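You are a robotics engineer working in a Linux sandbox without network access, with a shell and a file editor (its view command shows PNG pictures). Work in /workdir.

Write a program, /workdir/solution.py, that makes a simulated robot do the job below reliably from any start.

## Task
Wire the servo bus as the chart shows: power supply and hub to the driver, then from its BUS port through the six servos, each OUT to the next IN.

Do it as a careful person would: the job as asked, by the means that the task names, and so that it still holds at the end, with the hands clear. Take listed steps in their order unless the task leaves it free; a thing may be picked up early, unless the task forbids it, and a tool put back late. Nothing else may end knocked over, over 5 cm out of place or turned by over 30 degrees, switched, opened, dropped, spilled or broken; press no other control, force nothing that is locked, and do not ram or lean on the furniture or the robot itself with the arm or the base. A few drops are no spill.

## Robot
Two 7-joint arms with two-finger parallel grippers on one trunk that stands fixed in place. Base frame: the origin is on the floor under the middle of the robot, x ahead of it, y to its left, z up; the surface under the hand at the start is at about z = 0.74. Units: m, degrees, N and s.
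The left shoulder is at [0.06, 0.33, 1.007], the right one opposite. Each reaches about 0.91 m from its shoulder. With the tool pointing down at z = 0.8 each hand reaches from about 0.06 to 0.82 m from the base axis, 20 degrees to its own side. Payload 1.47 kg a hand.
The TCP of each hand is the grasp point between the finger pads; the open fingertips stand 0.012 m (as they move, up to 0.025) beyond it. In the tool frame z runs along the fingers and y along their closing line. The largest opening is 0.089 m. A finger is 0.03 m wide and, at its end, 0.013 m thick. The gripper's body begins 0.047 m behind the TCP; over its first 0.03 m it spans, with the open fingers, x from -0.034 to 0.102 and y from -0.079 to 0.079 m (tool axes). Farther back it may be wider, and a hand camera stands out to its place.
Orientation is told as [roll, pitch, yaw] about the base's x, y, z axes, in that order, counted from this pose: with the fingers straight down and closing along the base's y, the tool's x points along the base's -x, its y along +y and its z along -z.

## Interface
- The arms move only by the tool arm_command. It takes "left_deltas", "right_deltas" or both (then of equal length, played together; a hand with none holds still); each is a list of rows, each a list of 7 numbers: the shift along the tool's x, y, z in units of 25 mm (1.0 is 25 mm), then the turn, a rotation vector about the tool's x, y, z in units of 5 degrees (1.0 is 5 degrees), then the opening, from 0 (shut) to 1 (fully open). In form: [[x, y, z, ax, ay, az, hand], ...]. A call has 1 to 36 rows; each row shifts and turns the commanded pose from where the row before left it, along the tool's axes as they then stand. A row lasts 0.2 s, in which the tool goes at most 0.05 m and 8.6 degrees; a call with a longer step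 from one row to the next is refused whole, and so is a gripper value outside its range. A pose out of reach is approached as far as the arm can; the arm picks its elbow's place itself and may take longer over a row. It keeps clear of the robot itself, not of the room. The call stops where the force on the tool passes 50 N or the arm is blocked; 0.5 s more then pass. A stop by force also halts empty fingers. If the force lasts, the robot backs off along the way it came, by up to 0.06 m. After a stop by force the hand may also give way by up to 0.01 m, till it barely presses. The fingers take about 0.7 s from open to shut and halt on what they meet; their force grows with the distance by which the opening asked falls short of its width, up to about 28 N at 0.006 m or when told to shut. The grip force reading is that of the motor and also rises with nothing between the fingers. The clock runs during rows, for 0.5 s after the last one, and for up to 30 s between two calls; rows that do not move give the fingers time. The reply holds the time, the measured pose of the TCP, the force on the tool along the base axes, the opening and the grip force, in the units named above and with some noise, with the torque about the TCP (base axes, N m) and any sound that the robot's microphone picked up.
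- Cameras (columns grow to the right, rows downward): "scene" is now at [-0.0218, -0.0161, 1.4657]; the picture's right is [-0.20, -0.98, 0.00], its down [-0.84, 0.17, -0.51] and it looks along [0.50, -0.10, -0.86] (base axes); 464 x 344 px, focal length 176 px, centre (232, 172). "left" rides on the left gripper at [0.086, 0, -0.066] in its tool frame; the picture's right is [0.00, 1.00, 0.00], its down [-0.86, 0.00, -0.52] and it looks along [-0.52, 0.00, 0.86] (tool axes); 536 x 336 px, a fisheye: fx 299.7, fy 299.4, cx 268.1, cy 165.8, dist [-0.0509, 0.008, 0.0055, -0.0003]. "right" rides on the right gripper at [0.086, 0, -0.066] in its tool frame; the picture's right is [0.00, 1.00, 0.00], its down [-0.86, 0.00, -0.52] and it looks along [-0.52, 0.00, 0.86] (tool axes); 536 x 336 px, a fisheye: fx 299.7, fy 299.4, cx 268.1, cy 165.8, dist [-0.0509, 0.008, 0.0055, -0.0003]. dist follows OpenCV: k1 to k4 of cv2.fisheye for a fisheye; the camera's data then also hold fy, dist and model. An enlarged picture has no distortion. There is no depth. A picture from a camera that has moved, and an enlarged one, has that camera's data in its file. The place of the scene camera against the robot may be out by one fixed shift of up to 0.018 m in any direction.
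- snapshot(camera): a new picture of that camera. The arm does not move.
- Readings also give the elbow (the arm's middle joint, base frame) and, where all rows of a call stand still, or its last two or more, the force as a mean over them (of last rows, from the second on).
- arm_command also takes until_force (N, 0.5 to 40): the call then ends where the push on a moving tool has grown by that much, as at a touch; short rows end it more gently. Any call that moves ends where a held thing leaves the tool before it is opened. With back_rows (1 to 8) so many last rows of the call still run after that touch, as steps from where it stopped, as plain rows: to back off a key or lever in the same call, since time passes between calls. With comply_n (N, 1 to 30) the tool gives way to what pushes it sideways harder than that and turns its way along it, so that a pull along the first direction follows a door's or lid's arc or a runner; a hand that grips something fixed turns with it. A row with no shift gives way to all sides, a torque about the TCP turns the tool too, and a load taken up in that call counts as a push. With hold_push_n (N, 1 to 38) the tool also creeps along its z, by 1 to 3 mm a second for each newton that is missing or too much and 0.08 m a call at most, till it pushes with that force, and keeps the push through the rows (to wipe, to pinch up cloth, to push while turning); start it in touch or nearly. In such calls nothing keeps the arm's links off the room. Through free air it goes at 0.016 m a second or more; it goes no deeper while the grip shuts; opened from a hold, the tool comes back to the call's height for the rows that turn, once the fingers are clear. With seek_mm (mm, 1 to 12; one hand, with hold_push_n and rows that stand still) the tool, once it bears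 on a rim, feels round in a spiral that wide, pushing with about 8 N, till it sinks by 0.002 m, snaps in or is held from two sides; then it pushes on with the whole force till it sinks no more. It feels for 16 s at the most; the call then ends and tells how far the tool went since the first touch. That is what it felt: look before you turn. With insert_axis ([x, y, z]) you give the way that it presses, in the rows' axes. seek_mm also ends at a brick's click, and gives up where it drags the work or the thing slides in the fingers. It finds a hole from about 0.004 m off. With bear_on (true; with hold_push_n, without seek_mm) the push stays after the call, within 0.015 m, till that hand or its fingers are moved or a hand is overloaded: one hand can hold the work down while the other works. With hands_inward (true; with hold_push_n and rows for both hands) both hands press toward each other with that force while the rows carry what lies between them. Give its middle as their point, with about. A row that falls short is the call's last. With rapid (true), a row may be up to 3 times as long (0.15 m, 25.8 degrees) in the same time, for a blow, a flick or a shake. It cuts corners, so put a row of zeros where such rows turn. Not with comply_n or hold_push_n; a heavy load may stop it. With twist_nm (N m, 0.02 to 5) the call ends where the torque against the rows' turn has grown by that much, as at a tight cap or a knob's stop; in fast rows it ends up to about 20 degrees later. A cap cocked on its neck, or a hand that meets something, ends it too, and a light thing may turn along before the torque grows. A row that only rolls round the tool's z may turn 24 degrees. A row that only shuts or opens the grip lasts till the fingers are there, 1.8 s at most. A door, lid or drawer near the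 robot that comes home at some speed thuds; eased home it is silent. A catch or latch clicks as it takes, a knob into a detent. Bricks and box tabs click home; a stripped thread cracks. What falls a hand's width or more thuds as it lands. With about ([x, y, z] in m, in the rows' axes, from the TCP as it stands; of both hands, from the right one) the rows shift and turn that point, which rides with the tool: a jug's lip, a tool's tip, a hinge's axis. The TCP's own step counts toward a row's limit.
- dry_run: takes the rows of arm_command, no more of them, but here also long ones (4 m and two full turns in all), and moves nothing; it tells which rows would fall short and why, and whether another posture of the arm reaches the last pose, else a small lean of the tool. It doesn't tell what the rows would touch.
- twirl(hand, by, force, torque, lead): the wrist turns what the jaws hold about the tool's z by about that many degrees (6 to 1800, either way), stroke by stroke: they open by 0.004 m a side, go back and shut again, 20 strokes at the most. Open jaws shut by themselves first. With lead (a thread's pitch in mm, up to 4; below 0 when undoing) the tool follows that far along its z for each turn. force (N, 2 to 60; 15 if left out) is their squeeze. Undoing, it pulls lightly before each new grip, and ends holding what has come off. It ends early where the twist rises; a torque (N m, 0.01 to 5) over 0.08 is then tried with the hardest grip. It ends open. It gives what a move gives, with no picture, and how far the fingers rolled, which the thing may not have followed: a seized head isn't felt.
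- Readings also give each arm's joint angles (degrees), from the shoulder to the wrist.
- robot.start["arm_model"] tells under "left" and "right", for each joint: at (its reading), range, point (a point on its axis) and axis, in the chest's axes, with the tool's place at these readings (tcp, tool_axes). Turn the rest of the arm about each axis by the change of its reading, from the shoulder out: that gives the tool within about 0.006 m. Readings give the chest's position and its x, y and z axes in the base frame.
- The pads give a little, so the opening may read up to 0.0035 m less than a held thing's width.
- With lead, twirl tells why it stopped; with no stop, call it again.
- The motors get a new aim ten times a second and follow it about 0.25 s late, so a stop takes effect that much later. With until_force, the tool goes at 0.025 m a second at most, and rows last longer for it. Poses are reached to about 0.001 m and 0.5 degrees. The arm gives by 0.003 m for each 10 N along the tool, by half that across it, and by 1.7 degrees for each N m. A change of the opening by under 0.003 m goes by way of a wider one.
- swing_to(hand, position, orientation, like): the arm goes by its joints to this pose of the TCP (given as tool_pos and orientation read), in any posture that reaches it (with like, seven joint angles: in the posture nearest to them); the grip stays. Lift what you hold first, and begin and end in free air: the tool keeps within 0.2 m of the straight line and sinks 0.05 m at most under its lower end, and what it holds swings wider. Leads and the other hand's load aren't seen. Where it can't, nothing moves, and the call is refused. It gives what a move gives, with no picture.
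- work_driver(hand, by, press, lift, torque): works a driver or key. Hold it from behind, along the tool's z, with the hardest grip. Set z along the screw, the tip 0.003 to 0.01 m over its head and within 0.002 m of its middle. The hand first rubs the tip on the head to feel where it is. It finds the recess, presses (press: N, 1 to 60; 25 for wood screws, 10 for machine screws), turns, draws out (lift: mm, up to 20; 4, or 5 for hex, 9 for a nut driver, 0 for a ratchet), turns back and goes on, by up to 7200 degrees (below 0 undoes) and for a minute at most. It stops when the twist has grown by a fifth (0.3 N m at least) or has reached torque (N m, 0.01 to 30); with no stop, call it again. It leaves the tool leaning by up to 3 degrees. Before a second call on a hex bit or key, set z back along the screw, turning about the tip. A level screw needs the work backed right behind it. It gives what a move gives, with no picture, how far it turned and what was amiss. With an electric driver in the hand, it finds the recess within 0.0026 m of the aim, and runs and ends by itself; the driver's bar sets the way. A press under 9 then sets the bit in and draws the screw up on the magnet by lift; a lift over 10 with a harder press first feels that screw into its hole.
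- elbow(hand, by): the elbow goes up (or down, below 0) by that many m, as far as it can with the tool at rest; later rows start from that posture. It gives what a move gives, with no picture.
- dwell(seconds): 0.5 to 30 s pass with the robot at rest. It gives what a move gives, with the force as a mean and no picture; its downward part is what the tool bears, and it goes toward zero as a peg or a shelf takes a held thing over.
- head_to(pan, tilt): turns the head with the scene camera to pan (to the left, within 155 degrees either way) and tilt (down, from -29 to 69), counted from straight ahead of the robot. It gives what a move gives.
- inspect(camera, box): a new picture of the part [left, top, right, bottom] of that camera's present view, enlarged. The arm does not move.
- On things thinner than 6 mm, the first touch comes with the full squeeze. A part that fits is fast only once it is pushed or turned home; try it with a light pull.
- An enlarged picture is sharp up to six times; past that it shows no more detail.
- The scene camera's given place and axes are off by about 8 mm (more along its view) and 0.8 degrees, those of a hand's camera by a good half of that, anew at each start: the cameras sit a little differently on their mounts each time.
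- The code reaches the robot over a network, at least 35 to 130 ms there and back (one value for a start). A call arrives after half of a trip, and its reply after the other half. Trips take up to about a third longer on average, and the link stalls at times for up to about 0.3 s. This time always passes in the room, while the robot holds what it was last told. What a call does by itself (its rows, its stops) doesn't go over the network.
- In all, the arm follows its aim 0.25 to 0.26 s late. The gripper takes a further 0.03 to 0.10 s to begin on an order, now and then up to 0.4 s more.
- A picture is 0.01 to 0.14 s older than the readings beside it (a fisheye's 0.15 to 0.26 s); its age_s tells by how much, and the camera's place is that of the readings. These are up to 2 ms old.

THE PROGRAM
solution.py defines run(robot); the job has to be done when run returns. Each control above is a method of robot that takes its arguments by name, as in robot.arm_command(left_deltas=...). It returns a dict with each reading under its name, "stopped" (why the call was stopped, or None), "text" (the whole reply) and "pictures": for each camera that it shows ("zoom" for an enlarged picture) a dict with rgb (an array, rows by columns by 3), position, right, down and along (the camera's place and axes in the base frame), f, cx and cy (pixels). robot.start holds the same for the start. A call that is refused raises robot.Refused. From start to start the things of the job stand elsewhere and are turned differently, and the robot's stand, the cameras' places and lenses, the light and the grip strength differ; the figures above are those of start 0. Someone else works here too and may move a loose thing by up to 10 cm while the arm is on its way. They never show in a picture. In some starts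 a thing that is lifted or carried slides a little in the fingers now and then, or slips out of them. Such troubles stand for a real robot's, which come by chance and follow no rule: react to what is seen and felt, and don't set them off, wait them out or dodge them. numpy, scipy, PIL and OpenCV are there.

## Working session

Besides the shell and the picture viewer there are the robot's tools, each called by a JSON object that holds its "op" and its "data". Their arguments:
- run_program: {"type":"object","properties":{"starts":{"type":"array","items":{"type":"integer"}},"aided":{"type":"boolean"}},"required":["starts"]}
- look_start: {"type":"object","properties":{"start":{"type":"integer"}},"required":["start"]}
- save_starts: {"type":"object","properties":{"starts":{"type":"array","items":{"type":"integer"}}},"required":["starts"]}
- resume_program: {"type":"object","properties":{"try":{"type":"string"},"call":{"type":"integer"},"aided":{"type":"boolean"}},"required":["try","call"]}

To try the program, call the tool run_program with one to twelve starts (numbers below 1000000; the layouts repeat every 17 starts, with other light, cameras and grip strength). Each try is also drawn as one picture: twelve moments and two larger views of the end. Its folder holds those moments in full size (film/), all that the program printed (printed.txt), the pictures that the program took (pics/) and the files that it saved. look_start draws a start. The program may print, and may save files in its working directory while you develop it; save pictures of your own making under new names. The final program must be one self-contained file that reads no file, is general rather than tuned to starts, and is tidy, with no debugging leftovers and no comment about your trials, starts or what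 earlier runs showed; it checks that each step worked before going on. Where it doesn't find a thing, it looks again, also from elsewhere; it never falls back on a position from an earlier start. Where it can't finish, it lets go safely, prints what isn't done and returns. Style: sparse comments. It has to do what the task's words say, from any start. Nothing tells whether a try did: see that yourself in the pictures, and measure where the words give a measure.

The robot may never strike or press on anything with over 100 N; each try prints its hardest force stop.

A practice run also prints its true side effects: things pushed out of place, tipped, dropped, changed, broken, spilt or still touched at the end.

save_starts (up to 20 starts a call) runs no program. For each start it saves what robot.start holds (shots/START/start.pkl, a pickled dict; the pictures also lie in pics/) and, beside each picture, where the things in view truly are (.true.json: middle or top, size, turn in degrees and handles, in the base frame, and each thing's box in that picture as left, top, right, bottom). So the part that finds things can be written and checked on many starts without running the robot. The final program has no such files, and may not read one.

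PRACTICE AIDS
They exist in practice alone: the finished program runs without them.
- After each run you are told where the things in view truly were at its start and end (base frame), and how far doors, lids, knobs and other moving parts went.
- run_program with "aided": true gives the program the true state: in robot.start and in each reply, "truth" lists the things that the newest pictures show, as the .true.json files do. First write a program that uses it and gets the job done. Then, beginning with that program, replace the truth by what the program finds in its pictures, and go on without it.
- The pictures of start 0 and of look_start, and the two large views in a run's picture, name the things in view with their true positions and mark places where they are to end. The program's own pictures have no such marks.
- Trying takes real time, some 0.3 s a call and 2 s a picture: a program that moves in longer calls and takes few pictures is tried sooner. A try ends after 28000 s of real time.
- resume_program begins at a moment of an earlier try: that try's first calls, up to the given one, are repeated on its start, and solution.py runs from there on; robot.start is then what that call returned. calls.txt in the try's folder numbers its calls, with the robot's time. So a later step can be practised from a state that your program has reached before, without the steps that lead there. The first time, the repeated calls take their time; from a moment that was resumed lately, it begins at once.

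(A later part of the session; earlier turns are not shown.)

View /workdir/runs/021_start114/film.png

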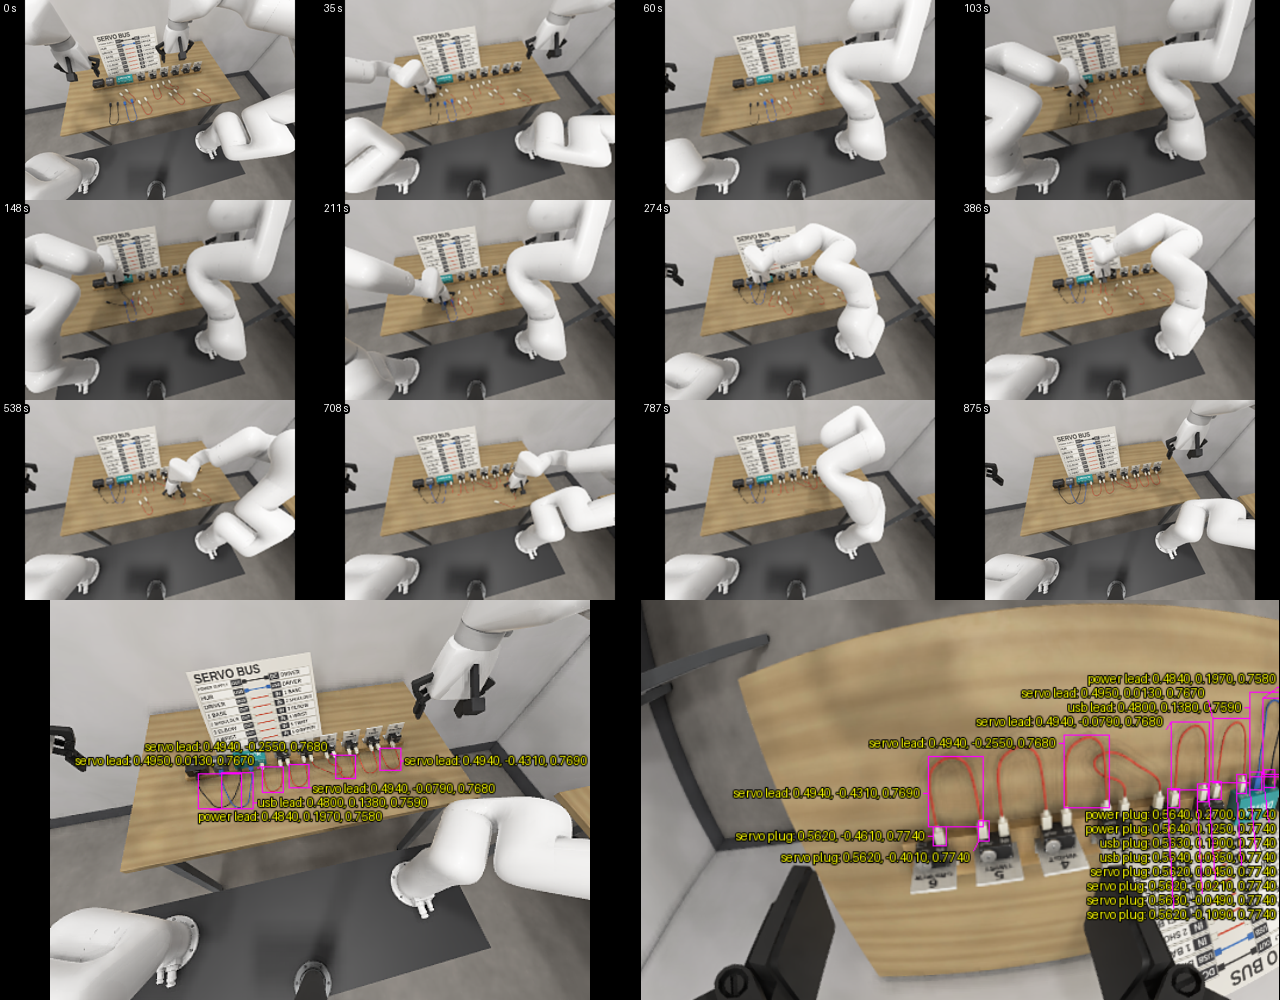

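```bash
cd /workdir && ls runs/021_start114/pics | tail -20 && sed -n 1,400p solution.py
```

```text
472_right.json
472_right.png
476_zoom.json
476_zoom.png
479_zoom.json
479_zoom.png
482_zoom.json
482_zoom.png
485_zoom.json
485_zoom.png
489_zoom.json
489_zoom.png
492_zoom.json
492_zoom.png
495_zoom.json
495_zoom.png
498_zoom.json
498_zoom.png
501_zoom.json
501_zoom.png
"""Wires the servo bus: finds the rail, calibrates both hand cameras on its ports, then plugs the leads in one by one."""
import functools
import itertools

import cv2
import numpy as np
from scipy.ndimage import map_coordinates
from scipy.optimize import least_squares
from scipy.spatial.transform import Rotation

HANDS = ("left", "right")
SIDE = {"left": 1.0, "right": -1.0}
DOWN = np.diag([-1.0, 1.0, -1.0])
UP = np.array([0.0, 0.0, 1.0])
AHEAD = np.array([1.0, 0.0, 0.0])
FULL_OPEN = 0.089
FINGER_REACH = 0.025
TABLE_GUESS = 0.74
PORT_HEIGHT = 0.0342
FULL_STRETCH = 0.628
# Two postures with the last joint wound either way: for turning the hand outward, and inward.
POSTURES = {1: [30, 0, -15, 115, 0, 70, -150], -1: [-70, -50, 60, 120, 45, 80, 140]}

# Name, kind and offset along the rail from the driver's USB port.
PORTS = {"supply OUT": ("power", 0.185), "hub USB": ("usb", 0.105), "driver DC": ("power", 0.040),
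         "driver USB": ("usb", 0.0), "driver BUS": ("servo", -0.040)}
for _k in range(6):
    PORTS[f"servo {_k + 1} IN"] = ("servo", -0.106 - 0.088 * _k)
    PORTS[f"servo {_k + 1} OUT"] = ("servo", -0.134 - 0.088 * _k)
LINKS = [("supply OUT", "driver DC"), ("hub USB", "driver USB"), ("driver BUS", "servo 1 IN")]
LINKS += [(f"servo {k} OUT", f"servo {k + 1} IN") for k in range(1, 6)]
RIMS = {"power": (0.0072, 0.0072), "usb": (0.0140, 0.0063), "servo": (0.0115, 0.0062)}
# Front (from the devices' faces) and height of the devices, their name plates and the chart.
RAIL_PROFILE = [(0.0, 0.061), (0.025, 0.101), (0.075, 0.27)]

# Plug bodies: width, height, edge radius. Noses: length, width, height, edge radius.
BODIES = {"power": (0.013, 0.013, 0.002), "usb": (0.016, 0.012, 0.001), "servo": (0.013, 0.012, 0.001)}
NOSES = {"power": (0.010, 0.0055, 0.0055, 0.00275), "usb": (0.009, 0.012, 0.0045, 0.0003), "servo": (0.007, 0.0098, 0.0042, 0.0003)}
BODY_LENGTH = 0.022
TAIL = 0.019
CABLES = {"power": 0.280, "usb": 0.286, "servo": 0.212}


class Trouble(Exception):
    pass


def turn(rotvec):
    return Rotation.from_rotvec(rotvec).as_matrix()


def euler(roll, pitch, yaw):
    return Rotation.from_euler("xyz", [roll, pitch, yaw], degrees=True).as_matrix()


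def tool_axes(roll=0.0, pitch=0.0, yaw=0.0):
    return euler(roll, pitch, yaw) @ DOWN


def rotvec_of(R):
    return Rotation.from_matrix(R).as_rotvec()


def angle_of(R):
    return float(np.degrees(np.linalg.norm(rotvec_of(R))))


def unit(v):
    return v / (np.linalg.norm(v, axis=-1, keepdims=True) + 1e-12)


def wrap(deg):
    return (deg + 180.0) % 360.0 - 180.0


class Picture:
    """A picture with its camera; `mount` corrects the camera's seat in the tool frame."""

    def __init__(self, data, tool=None, mount=None):
        self.data, self.tool, self.rgb = data, tool, data.get("rgb")
        self.f = data["f"]
        self.position = np.array(data["position"], float)
        self.axes = np.array([data["right"], data["down"], data["along"]], float).T
        if mount is not None:
            self.position = self.position + tool @ mount[:3]
            self.axes = turn(tool @ mount[3:]) @ self.axes

    def remounted(self, mount):
        return Picture(self.data, self.tool, mount)

    def project(self, points):
        d = self.data
        x, y, z = np.moveaxis((np.asarray(points) - self.position) @ self.axes, -1, 0)
        if d.get("model") != "fisheye":
            z = np.maximum(z, 1e-4)
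            return np.stack([d["cx"] + self.f * x / z, d["cy"] + self.f * y / z], -1)
        r = np.hypot(x, y) + 1e-12
        t = np.arctan2(r, z)
        t = t * np.polyval([*d["dist"][::-1], 1.0], np.minimum(t, 1.3) ** 2) / r
        return np.stack([d["cx"] + self.f * t * x, d["cy"] + d["fy"] * t * y], -1)

    def rays(self, pixels):
        d, pixels = self.data, np.asarray(pixels, float)
        x, y = (pixels[..., 0] - d["cx"]) / self.f, (pixels[..., 1] - d["cy"]) / d.get("fy", self.f)
        if d.get("model") == "fisheye":
            t = r = np.hypot(x, y) + 1e-12
            for _ in range(5):
                t = r / np.polyval([*d["dist"][::-1], 1.0], t ** 2)
            x, y = x * np.tan(t) / r, y * np.tan(t) / r
        return unit(np.stack([x, y, np.ones_like(x)], -1) @ self.axes.T)

    def at_height(self, pixels, z):
        rays = self.rays(pixels)
        return self.position + rays * ((z - self.position[2]) / np.minimum(rays[..., 2:], -1e-3))

    def inside(self, pixels, margin=0):
        rows, cols = self.rgb.shape[:2]
        u, v = pixels[..., 0], pixels[..., 1]
        return (u >= margin) & (u <= cols - 1 - margin) & (v >= margin) & (v <= rows - 1 - margin)

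    def sample(self, points, image=None):
        uv = self.project(points).astype(np.float32)
        image = self.rgb if image is None else image
        return cv2.remap(image, uv[..., 0], uv[..., 1], cv2.INTER_LINEAR, borderMode=cv2.BORDER_REPLICATE), self.inside(uv)


class Rig:
    """The arms and cameras; keeps track of the commanded poses and of what was heard."""

    def __init__(self, robot):
        self.robot, self.state, self.sounds = robot, robot.start, []
        self.aim = {h: self.pose(h) for h in HANDS}
        self.width = {h: min(self.state[h + "_opening"], FULL_OPEN) for h in HANDS}
        self.mount = {h: np.zeros(6) for h in HANDS}
        self.lens, self.shoulder = {}, {}
        for h in HANDS:
            data = {k: v for k, v in robot.start["pictures"][h].items() if k != "rgb"}
            view, (p, R) = Picture(data), self.pose(h)
            self.lens[h] = (data, R.T @ (view.position - p), R.T @ view.axes)
            self.shoulder[h] = np.add(robot.start["chest position"], robot.start["arm_model"][h]["point"][0])

    def pose(self, hand):
        return np.array(self.state[hand + "_tool_pos"]), tool_axes(*self.state[hand + "_orientation"])

    def force(self, hand):
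        return np.array(self.state.get(hand + "_mean force", self.state[hand + "_ft_force"]))

    def opening(self, hand):
        return self.state[hand + "_opening"]

    def call(self, name, **arguments):
        reply = getattr(self.robot, name)(**arguments)
        self.sounds += [line for line in reply["text"].split("\n") if line.startswith("heard")]
        if "left_tool_pos" in reply:
            self.state = reply
        return reply

    def heard(self, sound, since=0):
        return any(sound in line for line in self.sounds[since:])

    def stretch(self, hand, p, R):
        """How far the wrist would be from the shoulder."""
        x, y, z = (p - 0.247 * R[:, 2] - self.shoulder[hand]) @ R
        return float(np.hypot(np.hypot(x, y) - 0.076, z))

    def rows(self, hand, stops, step, spin_step=8.0):
        rows, (p, R) = [], self.aim[hand]
        grip = float(np.clip(self.width[hand] / FULL_OPEN, 0, 1))
        for goal, axes in stops:
            spin = rotvec_of(R.T @ axes)
            n = int(max(1, np.ceil(np.linalg.norm(goal - p) / step - 1e-6), np.ceil(np.degrees(np.linalg.norm(spin)) / spin_step)))
            for _ in range(n):
                rows.append([float(x) for x in (*(R.T @ (goal - p) / n / 0.025), *(np.degrees(spin) / n / 5), grip)])
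                R = R @ turn(spin / n)
            p, R = goal, axes
        return rows

    def reaches(self, hand, stops):
        plans = (self.rows(hand, stops, step, 200 * step) for step in (0.05, 0.1, 0.2, 2.0))
        try:
            reply = self.call("dry_run", **{hand + "_deltas": next(rows for rows in plans if len(rows) <= 36)})
        except self.robot.Refused:
            return False
        return "fall short" not in reply["text"]

    def follow(self, paths, step=0.04, settle=2, **options):
        """Moves hands through lists of poses. Returns whether they got there."""
        paths = {h: [(np.array(p, float), R) for p, R in stops] for h, stops in paths.items()}
        plans = {h: self.rows(h, stops, step) for h, stops in paths.items()}
        count = max(map(len, plans.values())) + settle
        for rows in plans.values():
            rows += [[0.0] * 6 + [rows[-1][6]]] * (count - len(rows))
        for k in range(0, count, 36):
            if self.call("arm_command", **{h + "_deltas": r[k:k + 36] for h, r in plans.items()}, **options)["stopped"]:
                break
        arrived = not self.state["stopped"]
        for h, stops in paths.items():
            (p, R), (goal, axes) = self.pose(h), stops[-1]
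            if self.state["stopped"] or np.linalg.norm(p - goal) > 0.008 or angle_of(R.T @ axes) > 3:
                self.aim[h], arrived = (p, R), False
            elif np.linalg.norm(self.force(h)) > 2.5:
                self.aim[h] = (goal, axes)
            else:
                self.aim[h] = (goal + 0.3 * (p - goal), axes @ turn(0.3 * rotvec_of(axes.T @ R)))
        return arrived

    def move(self, hand, p, R=None, **options):
        return self.follow({hand: [(p, self.aim[hand][1] if R is None else R)]}, **options)

    def shift(self, hand, by, **options):
        return self.move(hand, self.aim[hand][0] + by, **options)

    def grip(self, hand, width):
        self.width[hand] = width
        self.call("arm_command", **{hand + "_deltas": [[0.0] * 6 + [float(width / FULL_OPEN)]] * 2})

    def camera(self, hand, pose=None):
        p, R = pose or self.pose(hand)
        data, seat, axes = self.lens[hand]
        right, down, along = (R @ axes).T
        return Picture(dict(data, position=p + R @ seat, right=right, down=down, along=along), R, self.mount[hand])

    def picture(self, data, camera):
        return Picture(data, self.pose(camera)[1], self.mount[camera]) if camera in HANDS else Picture(data)

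    def snapshot(self, camera):
        return self.picture(self.call("snapshot", camera=camera)["pictures"][camera], camera)

    def zoom(self, hand, point, half):
        """An enlarged picture of `half` pixels round a point."""
        rows, cols = self.robot.start["pictures"][hand]["rgb"].shape[:2]
        u, v = self.camera(hand).project(point)
        u, v = int(np.clip(u, half, cols - half)), int(np.clip(v, half, rows - half))
        reply = self.call("inspect", camera=hand, box=[u - half, v - half, u + half, v + half])
        return self.picture(reply["pictures"]["zoom"], hand)

    def fingers(self, hand):
        """Corners of the boxes that the fingers fill now."""
        p, R = self.pose(hand)
        return [p + np.array(list(itertools.product(*box))) @ R.T for box in finger_boxes(self.opening(hand), 0.0015)]


def finger_boxes(width, margin=0.0):
    h, tip = width / 2, FINGER_REACH - 0.013 * (width / FULL_OPEN) ** 3
    right = [((-0.015, 0.015), (h, h + 0.007), (tip - 0.04, tip)),
             ((-0.010, 0.010), (h, h + 0.014), (tip - 0.045, tip - 0.007)),
             ((-0.014, 0.014), (h, h + 0.022), (tip - 0.072, tip - 0.038)),
             ((-0.010, 0.010), (h, h + 0.033), (tip - 0.068, tip - 0.052))]
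    boxes = np.array(right + [(x, (-y[1], -y[0]), z) for x, y, z in right])
    return boxes + [-margin, margin]


@functools.lru_cache(None)
def hand_points(width):
    """Points all over the gripper, in the tool frame."""
    body = [((-0.008, 0.008), (-0.085, 0.085), (-0.085, -0.043)), ((-0.028, 0.028), (-0.053, 0.053), (-0.16, -0.047)),
            ((-0.058, -0.02), (-0.02, 0.02), (-0.12, -0.08)), ((0.03, 0.11), (-0.016, 0.016), (-0.12, -0.062))]
    return np.vstack([list(itertools.product(*(np.linspace(a, b, 2 + int((b - a) / 0.01)) for a, b in box)))
                      for box in [*finger_boxes(width), *body]])


def log_colours(rgb):
    return np.log(rgb.astype(np.float32) + 3.0)


def find_driver(picture):
    """The rough place of the driver's USB port, from the driver's teal case."""
    r, g, b = np.moveaxis(log_colours(cv2.GaussianBlur(picture.rgb, (0, 0), 0.6)), -1, 0)
    teal = (g - r > 0.25) & (b - g < 0.25) & (b - g > -0.3) & (g > 3.8)
    teal = cv2.morphologyEx(teal.astype(np.uint8), cv2.MORPH_CLOSE, np.ones((3, 3), np.uint8))
    _, labels, stats, _ = cv2.connectedComponentsWithStats(teal)
    for k in 1 + np.argsort(-stats[1:, cv2.CC_STAT_AREA])[:3]:
        points = picture.at_height(np.argwhere(labels == k)[:, ::-1], TABLE_GUESS + 0.055)
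        low, high = np.percentile(points, [2, 98], axis=0)
        middle = (low + high) / 2
        if 0.09 < high[1] - low[1] < 0.17 and 0.03 < high[0] - low[0] < 0.13 and 0.2 < middle[0] < 1.0:
            return np.array([middle[0] - 0.024, middle[1], TABLE_GUESS + PORT_HEIGHT])
    return None


def rim_template(kind, res):
    w, h = RIMS[kind]
    nz, ny = int((h / 2 + 0.0012) / res), int((w / 2 + 0.0012) / res)
    z, y = np.mgrid[-nz:nz + 1, -ny:ny + 1] * res
    d = np.hypot(y, z) - w / 2 if kind == "power" else np.maximum(abs(y) - w / 2, abs(z) - h / 2)
    d = d / max(0.00036, 1.5 * res)
    return ((1 - d ** 2) * np.exp(-d ** 2 / 2)).astype(np.float32)


def rim_scores(picture, kind, middle, span, res):
    """How well a port's light rim fits round `middle`, in the plane of the devices' faces."""
    template = rim_template(kind, res)
    nz, ny = (int(span / res) + s // 2 for s in template.shape)
    z, y = np.mgrid[-nz:nz + 1, -ny:ny + 1] * res
    patch, seen = picture.sample(middle - np.stack([0 * y, y, z], -1))
    scores = cv2.matchTemplate(patch.min(2).astype(np.float32), template, cv2.TM_CCOEFF_NORMED)
    unseen = cv2.matchTemplate((~seen).astype(np.float32), np.ones_like(template), cv2.TM_CCORR) > 0.5
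    scores[unseen] = 0
    return scores


def peak(scores, res):
    i, j = np.unravel_index(scores[1:-1, 1:-1].argmax(), (scores.shape[0] - 2, scores.shape[1] - 2))
    s = scores[i:i + 3, j:j + 3]
    di, dj = (np.clip((a - c) / min(2 * (a - 2 * b + c), -1e-9), -1, 1) for a, b, c in (s[:, 1], s[1]))
    return -res * np.array([0, j + 1 + dj - scores.shape[1] // 2, i + 1 + di - scores.shape[0] // 2]), float(s[1, 1])


def find_rims(picture, places, span):
    """Pixels of the rims of a group of ports, sought within `span` of their expected places."""
    shift = np.zeros(3)
    if span > 0.004:
        view = unit(np.mean(list(places.values()), 0) - picture.position)
        tries = []
        for depth in np.arange(-span, span + 1e-6, span / 6):
            total = sum(rim_scores(picture, PORTS[n][0], p + depth * view, span, 3e-4) for n, p in places.items())
            offset, score = peak(total, 3e-4)
            tries.append((score, tuple(offset + depth * view)))
        shift, span = np.array(max(tries)[1]), 0.0015
    found = {}
    for name, place in places.items():
        offset, score = peak(rim_scores(picture, PORTS[name][0], place + shift, span, 1e-4), 1e-4)
        if score > 0.45:
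            found[name] = picture.project(place + shift + offset)
    return found


class Rail:
    """The row of ports, fitted together with the seats of both hand cameras."""

    def __init__(self, rig, guess):
        self.rig, self.guess, self.origin, self.yaw = rig, guess, guess.copy(), 0.0
        self.slack = dict.fromkeys(PORTS, 0.0)
        self.sightings, self.felt = [], None

    @property
    def table(self):
        return self.origin[2] - PORT_HEIGHT if self.felt is None else self.felt

    def clearance(self, p, R, width):
        """The gripper's distance from the devices, their name plates and the chart."""
        x, _, z = (p + hand_points(width) @ R.T - self.port_at(p[1])).T
        return float(min(np.maximum(front - x, z + PORT_HEIGHT - top).min() for front, top in RAIL_PROFILE))

    def port_at(self, y):
        return self.origin + (y - self.origin[1]) * np.array([-np.tan(self.yaw), 1, 0])

    def port(self, name):
        return self.origin + (PORTS[name][1] + self.slack[name]) * np.array([-np.sin(self.yaw), np.cos(self.yaw), 0])

    def group(self, name):
        device = name.rsplit(" ", 1)[0]
        return [n for n in PORTS if n.rsplit(" ", 1)[0] == device]

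    def observe(self, hand, picture, names, span):
        found = find_rims(picture, {n: self.port(n) for n in names}, span)
        if len(found) < min(2, len(names)):
            return False
        self.sightings += [(hand, picture, n, pixel) for n, pixel in found.items()]
        self.fit()
        return True

    def fit(self):
        names = sorted({s[2] for s in self.sightings})
        devices = sorted({n.rsplit(" ", 1)[0] for n in names} - {"driver"})

        def adopt(v):
            self.rig.mount = {"left": v[0:6] * 1e-3, "right": v[6:12] * 1e-3}
            self.origin, self.yaw = self.guess + v[12:15] * 1e-3, v[15] * 1e-3
            for device, slack in zip(devices, v[16:]):
                self.slack.update(dict.fromkeys([n for n in PORTS if n.startswith(device)], slack * 1e-3))

        def misses(v):
            adopt(v)
            out = [v / np.array([8, 5, 8, 8, 8, 8] * 2 + [20, 20, 5, 2] + [0.4] * len(devices))]
            if self.felt is not None:
                out[0] = np.r_[out[0], (self.origin[2] - PORT_HEIGHT - self.felt) / 0.0003]
            for hand, picture, name, pixel in self.sightings:
                out.append((picture.remounted(self.rig.mount[hand]).project(self.port(name)) - pixel) / picture.f * 2000)
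            return np.concatenate(out)

        start = np.r_[self.rig.mount["left"], self.rig.mount["right"], self.origin - self.guess, self.yaw,
                      [self.slack[self.group(d + " ")[0]] for d in devices]] * 1e3
        result = least_squares(misses, start, loss="soft_l1", f_scale=3.0, max_nfev=40)
        adopt(result.x)


def ramp(x, low, high):
    return np.clip((x - low) / (high - low), 0, 1).astype(np.float32)


def ring(x, width, height, radius):
    corners = [(1, 1), (-1, 1), (-1, -1), (1, -1)]
    return [[x, sy * (width / 2 - radius) + radius * np.cos(a), sz * (height / 2 - radius) + radius * np.sin(a)]
            for k, (sy, sz) in enumerate(corners) for a in np.radians(90 * k + np.array([0, 30, 60, 90]))]


def disc(x, radius):
    return ring(x, 2 * radius, 2 * radius, radius)
```

{"op": "run_program", "data": {"starts": [124,125,126,127,128,129,130,131,132,133,134,135]}}

```text
start 124: the program ran to its end; ended at 1112 s after 563 calls; force stops 0; side effects: none; picture: runs/022_start124/film.png
truly, at the start (base frame, m): power lead middle [0.485, 0.279, 0.743]; power plug middle [0.572, 0.302, 0.746], turned -91.0 degrees; power plug middle [0.572, 0.254, 0.746], turned -91.0 degrees; usb lead middle [0.488, 0.186, 0.743]; usb plug middle [0.573, 0.218, 0.746], turned -85.0 degrees; usb plug middle [0.577, 0.17, 0.746], turned -85.0 degrees; servo lead middle [0.496, 0.087, 0.743]; servo plug middle [0.554, 0.13, 0.746], turned -72.0 degrees; servo plug middle [0.569, 0.085, 0.746], turned -72.0 degrees; servo lead middle [0.566, 0.085, 0.743]; servo plug middle [0.63, 0.12, 0.746], turned -80.0 degrees; servo plug middle [0.638, 0.072, 0.746], turned -80.0 degrees; servo lead middle [0.579, -0.148, 0.743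]; servo plug middle [0.641, -0.111, 0.746], turned -78.0 degrees; servo plug middle [0.651, -0.158, 0.746], turned -78.0 degrees; servo lead middle [0.436, -0.133, 0.743]
truly, at the end (base frame, m): power lead middle [0.584, 0.247, 0.757]; power plug middle [0.664, 0.32, 0.774], turned -90.0 degrees; power plug middle [0.664, 0.175, 0.774], turned -90.0 degrees; usb lead middle [0.58, 0.187, 0.758]; usb plug middle [0.664, 0.24, 0.774], turned -90.0 degrees; usb plug middle [0.664, 0.135, 0.774], turned -90.0 degrees; servo lead middle [0.594, -0.381, 0.767]; servo plug middle [0.662, -0.351, 0.774], turned -90.0 degrees; servo plug middle [0.662, -0.411, 0.774], turned -90.0 degrees; servo lead middle [0.595, 0.063, 0.764]; servo plug middle [0.663, 0.095, 0.774], turned -90.0 degrees; servo plug middle [0.662, 0.029, 0.774], turned -90.0 degrees; servo lead middle [0.594, -0.029, 0.768]; servo plug middle [0.662, 0.001, 0.774], turned -90.0 degrees; servo plug middle [0.662, -0.059, 0.774], turned -90.0 degrees; servo lead middle [0.594, -0.117, 0.768]

start 125: the program ran to its end; ended at 904 s after 458 calls; force stops 0; side effects: none; picture: runs/022_start125/film.png
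truly, at the start (base frame, m): power lead middle [0.514, 0.336, 0.743]; power plug middle [0.604, 0.325, 0.746], turned -112.0 degrees; power plug middle [0.586, 0.28, 0.746], turned -112.0 degrees; usb lead middle [0.511, 0.149, 0.743]; usb plug middle [0.593, 0.187, 0.746], turned -81.0 degrees; usb plug middle [0.601, 0.14, 0.746], turned -81.0 degrees; servo lead middle [0.576, 0.046, 0.743]; servo plug middle [0.644, 0.074, 0.746], turned -86.0 degrees; servo plug middle [0.647, 0.026, 0.746], turned -86.0 degrees; servo lead middle [0.565, -0.04, 0.743]; servo plug middle [0.637, -0.028, 0.746], turned -100.0 degrees; servo plug middle [0.629, -0.076, 0.746], turned -100.0 degrees; servo lead middle [0.433, -0.139, 0.743]; servo plug middle [0.488, -0.091, 0.746], turned -68.0 degrees; servo plug middle [0.506, -0.136, 0.746], turned -68.0 degrees; servo lead middle [0.523, -0.239, 0.743]
truly, at the end (base frame, m): power lead middle [0.584, 0.197, 0.758]; power plug middle [0.664, 0.27, 0.774], turned -90.0 degrees; power plug middle [0.663, 0.125, 0.775], turned -90.0 degrees; usb lead middle [0.58, 0.138, 0.758]; usb plug middle [0.664, 0.19, 0.774], turned -90.0 degrees; usb plug middle [0.664, 0.085, 0.774], turned -90.0 degrees; servo lead middle [0.595, 0.011, 0.767]; servo plug middle [0.662, 0.045, 0.774], turned -90.0 degrees; servo plug middle [0.662, -0.021, 0.774], turned -90.0 degrees; servo lead middle [0.594, -0.079, 0.767]; servo plug middle [0.662, -0.049, 0.774], turned -90.0 degrees; servo plug middle [0.662, -0.109, 0.774], turned -90.0 degrees; servo lead middle [0.594, -0.343, 0.763]; servo plug middle [0.662, -0.313, 0.773], turned -91.0 degrees; servo plug middle [0.662, -0.373, 0.774], turned -90.0 degrees; servo lead middle [0.594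, -0.167, 0.768]

start 126: the program ran to its end; ended at 883 s after 454 calls; force stops 0; side effects: none; picture: runs/022_start126/film.png
truly, at the start (base frame, m): power lead middle [0.449, 0.305, 0.743]; power plug middle [0.524, 0.355, 0.746], turned -71.0 degrees; power plug middle [0.54, 0.31, 0.746], turned -71.0 degrees; usb lead middle [0.348, 0.186, 0.742]; usb plug middle [0.436, 0.168, 0.746], turned -118.0 degrees; usb plug middle [0.417, 0.124, 0.746], turned -117.0 degrees; servo lead middle [0.432, 0.127, 0.743]; servo plug middle [0.496, 0.163, 0.746], turned -79.0 degrees; servo plug middle [0.504, 0.115, 0.746], turned -80.0 degrees; servo lead middle [0.348, -0.036, 0.743]; servo plug middle [0.415, -0.008, 0.746], turned -86.0 degrees; servo plug middle [0.418, -0.056, 0.746], turned -86.0 degrees; servo lead middle [0.455, -0.083, 0.743]; servo plug middle [0.53, -0.068, 0.746], turned -108.0 degrees; servo plug middle [0.515, -0.114, 0.746], turned -108.0 degrees; servo lead middle [0.306, -0.193, 0.743]
truly, at the end (base frame, m): power lead middle [0.484, 0.197, 0.758]; power plug middle [0.564, 0.27, 0.774], turned -90.0 degrees; power plug middle [0.564, 0.125, 0.774], turned -90.0 degrees; usb lead middle [0.479, 0.138, 0.758]; usb plug middle [0.564, 0.19, 0.774], turned -90.0 degrees; usb plug middle [0.564, 0.085, 0.774], turned -90.0 degrees; servo lead middle [0.495, 0.013, 0.766]; servo plug middle [0.562, 0.044, 0.774], turned -90.0 degrees; servo plug middle [0.562, -0.021, 0.774], turned -91.0 degrees; servo lead middle [0.494, -0.167, 0.767]; servo plug middle [0.562, -0.137, 0.774], turned -90.0 degrees; servo plug middle [0.562, -0.197, 0.774], turned -90.0 degrees; servo lead middle [0.496, -0.09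, 0.766]; servo plug middle [0.562, -0.049, 0.774], turned -90.0 degrees; servo plug middle [0.562, -0.109, 0.774], turned -90.0 degrees; servo lead middle [0.494, -0.254, 0.767]

start 127: the program ran to its end; ended at 840 s after 430 calls; force stops 0; side effects: none; picture: runs/022_start127/film.png
truly, at the start (base frame, m): power lead middle [0.323, 0.302, 0.743]; power plug middle [0.414, 0.309, 0.746], turned -101.0 degrees; power plug middle [0.404, 0.262, 0.746], turned -101.0 degrees; usb lead middle [0.367, 0.182, 0.743]; usb plug middle [0.451, 0.218, 0.746], turned -82.0 degrees; usb plug middle [0.457, 0.171, 0.746], turned -82.0 degrees; servo lead middle [0.332, 0.083, 0.743]; servo plug middle [0.382, 0.137, 0.746], turned -62.0 degrees; servo plug middle [0.405, 0.095, 0.746], turned -62.0 degrees; servo lead middle [0.393, 0.043, 0.743]; servo plug middle [0.459, 0.074, 0.746], turned -84.0 degrees; servo plug middle [0.464, 0.026, 0.746], turned -84.0 degrees; servo lead middle [0.292, -0.117, 0.743]; servo plug middle [0.348, -0.071, 0.746], turned -69.0 degrees; servo plug middle [0.365, -0.115, 0.746], turned -69.0 degrees; servo lead middle [0.334, -0.179, 0.743]
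truly, at the end (base frame, m): power lead middle [0.434, 0.247, 0.758]; power plug middle [0.514, 0.32, 0.774], turned -90.0 degrees; power plug middle [0.514, 0.175, 0.774], turned -90.0 degrees; usb lead middle [0.43, 0.189, 0.758]; usb plug middle [0.514, 0.24, 0.774], turned -90.0 degrees; usb plug middle [0.514, 0.135, 0.774], turned -90.0 degrees; servo lead middle [0.444, -0.027, 0.766]; servo plug middle [0.512, 0.001, 0.774], turned -90.0 degrees; servo plug middle [0.512, -0.059, 0.774], turned -92.0 degrees; servo lead middle [0.444, 0.062, 0.768]; servo plug middle [0.512, 0.095, 0.774], turned -90.0 degrees; servo plug middle [0.512, 0.029, 0.774], turned -90.0 degrees; servo lead middle [0.444, -0.117, 0.77]; servo plug middle [0.512, -0.087, 0.774], turned -90.0 degrees; servo plug middle [0.512, -0.147, 0.775], turned -90.0 degrees; servo lead middle [0.444, -0.205, 0.767]

start 128: the program ran to its end; ended at 968 s after 495 calls; force stops 0; side effects: none; picture: runs/022_start128/film.png
truly, at the start (base frame, m): power lead middle [0.392, 0.307, 0.742]; power plug middle [0.464, 0.315, 0.746], turned -73.0 degrees; power plug middle [0.478, 0.269, 0.746], turned -73.0 degrees; usb lead middle [0.3, 0.285, 0.743]; usb plug middle [0.391, 0.288, 0.746], turned -104.0 degrees; usb plug middle [0.38, 0.242, 0.746], turned -103.0 degrees; servo lead middle [0.328, 0.169, 0.743]; servo plug middle [0.4, 0.176, 0.746], turned -104.0 degrees; servo plug middle [0.389, 0.129, 0.746], turned -104.0 degrees; servo lead middle [0.417, 0.099, 0.743]; servo plug middle [0.493, 0.1, 0.746], turned -125.0 degrees; servo plug middle [0.466, 0.061, 0.746], turned -125.0 degrees; servo lead middle [0.413, 0.021, 0.743]; servo plug middle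 [0.484, 0.005, 0.746], turned -121.0 degrees; servo plug middle [0.459, -0.036, 0.746], turned -121.0 degrees; servo lead middle [0.403, -0.155, 0.743]
truly, at the end (base frame, m): power lead middle [0.44, 0.311, 0.758]; power plug middle [0.514, 0.37, 0.774], turned -90.0 degrees; power plug middle [0.514, 0.225, 0.774], turned -90.0 degrees; usb lead middle [0.429, 0.238, 0.758]; usb plug middle [0.513, 0.29, 0.774], turned -90.0 degrees; usb plug middle [0.514, 0.185, 0.774], turned -90.0 degrees; servo lead middle [0.444, -0.331, 0.768]; servo plug middle [0.512, -0.301, 0.774], turned -90.0 degrees; servo plug middle [0.512, -0.361, 0.774], turned -90.0 degrees; servo lead middle [0.449, 0.095, 0.767]; servo plug middle [0.513, 0.145, 0.774], turned -90.0 degrees; servo plug middle [0.512, 0.079, 0.774], turned -90.0 degrees; servo lead middle [0.445, 0.021, 0.763]; servo plug middle [0.512, 0.051, 0.773], turned -90.0 degrees; servo plug middle [0.513, -0.009, 0.774], turned -90.0 degrees; servo lead middle [0.446, -0.055, 0.768]

start 129: the program ran to its end; ended at 1110 s after 573 calls; force stops 0; side effects: none; picture: runs/022_start129/film.png
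truly, at the start (base frame, m): power lead middle [0.392, 0.299, 0.743]; power plug middle [0.481, 0.282, 0.746], turned -117.0 degrees; power plug middle [0.459, 0.239, 0.746], turned -117.0 degrees; usb lead middle [0.413, -0.002, 0.743]; usb plug middle [0.496, 0.031, 0.746], turned -85.0 degrees; usb plug middle [0.505, -0.016, 0.746], turned -85.0 degrees; servo lead middle [0.345, 0.029, 0.744]; servo plug middle [0.41, 0.06, 0.746], turned -84.0 degrees; servo plug middle [0.416, 0.012, 0.746], turned -83.0 degrees; servo lead middle [0.435, -0.123, 0.743]; servo plug middle [0.506, -0.105, 0.746], turned -94.0 degrees; servo plug middle [0.502, -0.153, 0.746], turned -94.0 degrees; servo lead middle [0.376, -0.104, 0.743]; servo plug middle [0.447, -0.117, 0.746], turned -120.0 degrees; servo plug middle [0.424, -0.16, 0.746], turned -120.0 degrees; servo lead middle [0.304, -0.228, 0.743]
truly, at the end (base frame, m): power lead middle [0.434, 0.147, 0.759]; power plug middle [0.514, 0.22, 0.774], turned -90.0 degrees; power plug middle [0.514, 0.075, 0.774], turned -90.0 degrees; usb lead middle [0.429, 0.087, 0.759]; usb plug middle [0.514, 0.14, 0.774], turned -90.0 degrees; usb plug middle [0.514, 0.035, 0.774], turned -90.0 degrees; servo lead middle [0.445, -0.039, 0.767]; servo plug middle [0.512, -0.005, 0.774], turned -90.0 degrees; servo plug middle [0.512, -0.071, 0.774], turned -90.0 degrees; servo lead middle [0.445, -0.482, 0.766]; servo plug middle [0.512, -0.451, 0.774], turned -90.0 degrees; servo plug middle [0.512, -0.511, 0.774], turned -90.0 degrees; servo lead middle [0.444, -0.131, 0.766]; servo plug middle [0.512, -0.1, 0.774], turned -87.0 degrees; servo plug middle [0.512, -0.159, 0.774], turned -90.0 degrees; servo lead middle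 [0.444, -0.217, 0.769]

start 130: the program ran to its end; ended at 922 s after 468 calls; force stops 0; side effects: none; picture: runs/022_start130/film.png
truly, at the start (base frame, m): power lead middle [0.576, 0.337, 0.743]; power plug middle [0.665, 0.356, 0.746], turned -93.0 degrees; power plug middle [0.662, 0.308, 0.746], turned -93.0 degrees; usb lead middle [0.602, 0.227, 0.743]; usb plug middle [0.693, 0.232, 0.746], turned -103.0 degrees; usb plug middle [0.683, 0.185, 0.746], turned -103.0 degrees; servo lead middle [0.573, 0.107, 0.743]; servo plug middle [0.635, 0.146, 0.746], turned -77.0 degrees; servo plug middle [0.646, 0.099, 0.746], turned -77.0 degrees; servo lead middle [0.502, 0.011, 0.743]; servo plug middle [0.57, 0.039, 0.746], turned -86.0 degrees; servo plug middle [0.573, -0.009, 0.746], turned -86.0 degrees; servo lead middle [0.551, -0.087, 0.743]; servo plug middle [0.62, -0.062, 0.746], turned -89.0 degrees; servo plug middle [0.621, -0.11, 0.746], turned -89.0 degrees; servo lead middle [0.504, -0.211, 0.743]
truly, at the end (base frame, m): power lead middle [0.634, 0.247, 0.758]; power plug middle [0.714, 0.32, 0.774], turned -90.0 degrees; power plug middle [0.714, 0.175, 0.774], turned -90.0 degrees; usb lead middle [0.63, 0.191, 0.758]; usb plug middle [0.714, 0.24, 0.774], turned -90.0 degrees; usb plug middle [0.714, 0.135, 0.774], turned -90.0 degrees; servo lead middle [0.644, 0.063, 0.768]; servo plug middle [0.712, 0.095, 0.774], turned -90.0 degrees; servo plug middle [0.712, 0.029, 0.774], turned -92.0 degrees; servo lead middle [0.644, -0.116, 0.767]; servo plug middle [0.713, -0.087, 0.774], turned -90.0 degrees; servo plug middle [0.712, -0.147, 0.774], turned -90.0 degrees; servo lead middle [0.644, -0.029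, 0.767]; servo plug middle [0.712, 0.001, 0.774], turned -90.0 degrees; servo plug middle [0.713, -0.059, 0.774], turned -90.0 degrees; servo lead middle [0.644, -0.204, 0.768]

start 131: the program ran to its end; ended at 902 s after 452 calls; force stops 0; side effects: none; picture: runs/022_start131/film.png
truly, at the start (base frame, m): power lead middle [0.34, 0.183, 0.743]; power plug middle [0.429, 0.203, 0.746], turned -93.0 degrees; power plug middle [0.427, 0.155, 0.746], turned -93.0 degrees; usb lead middle [0.337, 0.072, 0.743]; usb plug middle [0.42, 0.107, 0.746], turned -83.0 degrees; usb plug middle [0.428, 0.058, 0.746], turned -83.0 degrees; servo lead middle [0.452, 0.069, 0.743]; servo plug middle [0.497, 0.126, 0.746], turned -57.0 degrees; servo plug middle [0.523, 0.086, 0.746], turned -57.0 degrees; servo lead middle [0.347, -0.034, 0.743]; servo plug middle [0.406, 0.009, 0.746], turned -72.0 degrees; servo plug middle [0.42, -0.037, 0.746], turned -72.0 degrees; servo lead middle [0.447, -0.126, 0.743]; servo plug middle [0.514, -0.097, 0.746], turned -86.0 degrees; servo plug middle [0.518, -0.145, 0.746], turned -86.0 degrees; servo lead middle [0.37, -0.268, 0.743]
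truly, at the end (base frame, m): power lead middle [0.484, 0.196, 0.758]; power plug middle [0.564, 0.27, 0.774], turned -90.0 degrees; power plug middle [0.563, 0.124, 0.774], turned -88.0 degrees; usb lead middle [0.48, 0.139, 0.758]; usb plug middle [0.564, 0.19, 0.774], turned -90.0 degrees; usb plug middle [0.564, 0.085, 0.774], turned -90.0 degrees; servo lead middle [0.495, 0.013, 0.763]; servo plug middle [0.563, 0.045, 0.774], turned -90.0 degrees; servo plug middle [0.562, -0.021, 0.773], turned -91.0 degrees; servo lead middle [0.494, -0.431, 0.767]; servo plug middle [0.562, -0.401, 0.774], turned -90.0 degrees; servo plug middle [0.562, -0.461, 0.774], turned -90.0 degrees; servo lead middle [0.494, -0.079, 0.767]; servo plug middle [0.562, -0.049, 0.774], turned -90.0 degrees; servo plug middle [0.562, -0.109, 0.774], turned -90.0 degrees; servo lead middle [0.494, -0.255, 0.767]

start 132: the program ran to its end; ended at 1258 s after 602 calls; force stops 0; side effects: none; picture: runs/022_start132/film.png
truly, at the start (base frame, m): power lead middle [0.392, 0.359, 0.743]; power plug middle [0.482, 0.372, 0.746], turned -97.0 degrees; power plug middle [0.476, 0.324, 0.746], turned -97.0 degrees; usb lead middle [0.38, 0.238, 0.743]; usb plug middle [0.471, 0.231, 0.746], turned -109.0 degrees; usb plug middle [0.455, 0.186, 0.746], turned -109.0 degrees; servo lead middle [0.464, 0.089, 0.745]; servo plug middle [0.523, 0.128, 0.746], turned -72.0 degrees; servo plug middle [0.538, 0.083, 0.746], turned -72.0 degrees; servo lead middle [0.391, 0.075, 0.743]; servo plug middle [0.458, 0.103, 0.746], turned -86.0 degrees; servo plug middle [0.461, 0.055, 0.746], turned -86.0 degrees; servo lead middle [0.429, -0.064, 0.743]; servo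 plug middle [0.501, -0.078, 0.746], turned -120.0 degrees; servo plug middle [0.477, -0.12, 0.746], turned -120.0 degrees; servo lead middle [0.448, -0.17, 0.743]
truly, at the end (base frame, m): power lead middle [0.484, 0.247, 0.758]; power plug middle [0.564, 0.32, 0.774], turned -90.0 degrees; power plug middle [0.564, 0.175, 0.774], turned -90.0 degrees; usb lead middle [0.479, 0.188, 0.759]; usb plug middle [0.564, 0.24, 0.774], turned -90.0 degrees; usb plug middle [0.563, 0.135, 0.774], turned -90.0 degrees; servo lead middle [0.494, -0.375, 0.769]; servo plug middle [0.563, -0.351, 0.774], turned -90.0 degrees; servo plug middle [0.562, -0.411, 0.774], turned -90.0 degrees; servo lead middle [0.495, 0.063, 0.766]; servo plug middle [0.562, 0.095, 0.774], turned -90.0 degrees; servo plug middle [0.562, 0.029, 0.775], turned -90.0 degrees; servo lead middle [0.494, -0.029, 0.768]; servo plug middle [0.562, 0.001, 0.774], turned -89.0 degrees; servo plug middle [0.562, -0.059, 0.774], turned -90.0 degrees; servo lead middle [0.494, -0.117, 0.768]

start 133: the program ran to its end; ended at 1133 s after 548 calls; force stops 0; side effects: none; picture: runs/022_start133/film.png
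truly, at the start (base frame, m): power lead middle [0.538, 0.251, 0.743]; power plug middle [0.627, 0.267, 0.746], turned -95.0 degrees; power plug middle [0.623, 0.22, 0.746], turned -95.0 degrees; usb lead middle [0.573, 0.111, 0.743]; usb plug middle [0.638, 0.174, 0.746], turned -61.0 degrees; usb plug middle [0.662, 0.132, 0.746], turned -61.0 degrees; servo lead middle [0.564, 0.042, 0.743]; servo plug middle [0.628, 0.072, 0.746], turned -82.0 degrees; servo plug middle [0.635, 0.039, 0.746], turned -74.0 degrees; servo lead middle [0.605, -0.03, 0.743]; servo plug middle [0.677, -0.026, 0.746], turned -106.0 degrees; servo plug middle [0.664, -0.072, 0.746], turned -106.0 degrees; servo lead middle [0.52, -0.113, 0.743]; servo plug middle [0.592, -0.124, 0.746], turned -118.0 degrees; servo plug middle [0.569, -0.166, 0.746], turned -118.0 degrees; servo lead middle [0.621, -0.276, 0.743]
truly, at the end (base frame, m): power lead middle [0.634, 0.197, 0.758]; power plug middle [0.714, 0.27, 0.774], turned -90.0 degrees; power plug middle [0.714, 0.125, 0.774], turned -90.0 degrees; usb lead middle [0.63, 0.142, 0.758]; usb plug middle [0.714, 0.189, 0.774], turned -90.0 degrees; usb plug middle [0.713, 0.085, 0.774], turned -91.0 degrees; servo lead middle [0.644, -0.081, 0.763]; servo plug middle [0.711, -0.05, 0.774], turned -88.0 degrees; servo plug middle [0.712, -0.109, 0.773], turned -90.0 degrees; servo lead middle [0.644, 0.013, 0.768]; servo plug middle [0.712, 0.044, 0.774], turned -90.0 degrees; servo plug middle [0.712, -0.021, 0.774], turned -91.0 degrees; servo lead middle [0.644, -0.167, 0.768]; servo plug middle [0.712, -0.137, 0.774], turned -90.0 degrees; servo plug middle [0.712, -0.197, 0.774], turned -90.0 degrees; servo lead middle [0.646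, -0.262, 0.763]

start 134: the program ran to its end; ended at 963 s after 479 calls; force stops 0; side effects: none; picture: runs/022_start134/film.png
truly, at the start (base frame, m): power lead middle [0.339, 0.235, 0.743]; power plug middle [0.429, 0.251, 0.746], turned -95.0 degrees; power plug middle [0.425, 0.203, 0.746], turned -95.0 degrees; usb lead middle [0.465, 0.19, 0.743]; usb plug middle [0.556, 0.19, 0.746], turned -105.0 degrees; usb plug middle [0.544, 0.144, 0.746], turned -105.0 degrees; servo lead middle [0.452, 0.101, 0.743]; servo plug middle [0.523, 0.087, 0.746], turned -120.0 degrees; servo plug middle [0.499, 0.045, 0.746], turned -120.0 degrees; servo lead middle [0.484, -0.129, 0.743]; servo plug middle [0.533, -0.076, 0.746], turned -61.0 degrees; servo plug middle [0.556, -0.118, 0.746], turned -61.0 degrees; servo lead middle [0.341, -0.119, 0.743]; servo plug middle [0.411, -0.1, 0.746], turned -94.0 degrees; servo plug middle [0.408, -0.148, 0.746], turned -94.0 degrees; servo lead middle [0.419, -0.196, 0.743]
truly, at the end (base frame, m): power lead middle [0.484, 0.197, 0.758]; power plug middle [0.564, 0.27, 0.774], turned -90.0 degrees; power plug middle [0.564, 0.125, 0.774], turned -90.0 degrees; usb lead middle [0.482, 0.149, 0.758]; usb plug middle [0.563, 0.19, 0.774], turned -90.0 degrees; usb plug middle [0.564, 0.085, 0.774], turned -90.0 degrees; servo lead middle [0.494, 0.012, 0.768]; servo plug middle [0.563, 0.045, 0.774], turned -90.0 degrees; servo plug middle [0.562, -0.021, 0.774], turned -91.0 degrees; servo lead middle [0.494, -0.079, 0.769]; servo plug middle [0.562, -0.049, 0.774], turned -90.0 degrees; servo plug middle [0.562, -0.109, 0.774], turned -90.0 degrees; servo lead middle [0.494, -0.343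, 0.769]; servo plug middle [0.562, -0.313, 0.774], turned -90.0 degrees; servo plug middle [0.562, -0.373, 0.774], turned -90.0 degrees; servo lead middle [0.494, -0.167, 0.768]

start 135: the program ran to its end; ended at 3403 s after 2218 calls; force stops 0; side effects: none; picture: runs/022_start135/film.png
truly, at the start (base frame, m): power lead middle [0.529, 0.306, 0.743]; power plug middle [0.612, 0.343, 0.746], turned -81.0 degrees; power plug middle [0.619, 0.295, 0.746], turned -81.0 degrees; usb lead middle [0.609, 0.257, 0.742]; usb plug middle [0.703, 0.256, 0.746], turned -114.0 degrees; usb plug middle [0.684, 0.213, 0.746], turned -114.0 degrees; servo lead middle [0.633, 0.154, 0.743]; servo plug middle [0.706, 0.147, 0.746], turned -114.0 degrees; servo plug middle [0.686, 0.103, 0.746], turned -114.0 degrees; servo lead middle [0.622, -0.017, 0.743]; servo plug middle [0.67, 0.035, 0.746], turned -59.0 degrees; servo plug middle [0.695, -0.006, 0.746], turned -59.0 degrees; servo lead middle [0.525, -0.048, 0.743]; servo plug middle [0.598, -0.053, 0.746], turned -113.0 degrees; servo plug middle [0.579, -0.097, 0.746], turned -113.0 degrees; servo lead middle [0.608, -0.143, 0.743]
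truly, at the end (base frame, m): power lead middle [0.634, 0.247, 0.758]; power plug middle [0.714, 0.32, 0.774], turned -90.0 degrees; power plug middle [0.714, 0.175, 0.774], turned -90.0 degrees; usb lead middle [0.63, 0.184, 0.758]; usb plug middle [0.714, 0.239, 0.774], turned -90.0 degrees; usb plug middle [0.714, 0.135, 0.774], turned -90.0 degrees; servo lead middle [0.691, -0.563, 0.743]; servo plug middle [0.735, -0.611, 0.747], turned -139.0 degrees; servo plug middle [0.748, -0.597, 0.746], turned -107.0 degrees; servo lead middle [0.645, 0.066, 0.768]; servo plug middle [0.712, 0.094, 0.774], turned -90.0 degrees; servo plug middle [0.712, 0.029, 0.774], turned -91.0 degrees; servo lead middle [0.644, -0.029, 0.768]; servo plug middle [0.712, 0.0, 0.774], turned -90.0 degrees; servo plug middle [0.712, -0.059, 0.774], turned -90.0 degrees; servo lead middle [0.644, -0.117, 0.769]
Interrupted: servo 5 OUT to servo 6 IN could not be plugged in.
Interrupted: servo 5 OUT to servo 6 IN could not be plugged in.
Not wired: servo 5 OUT to servo 6 IN.
```

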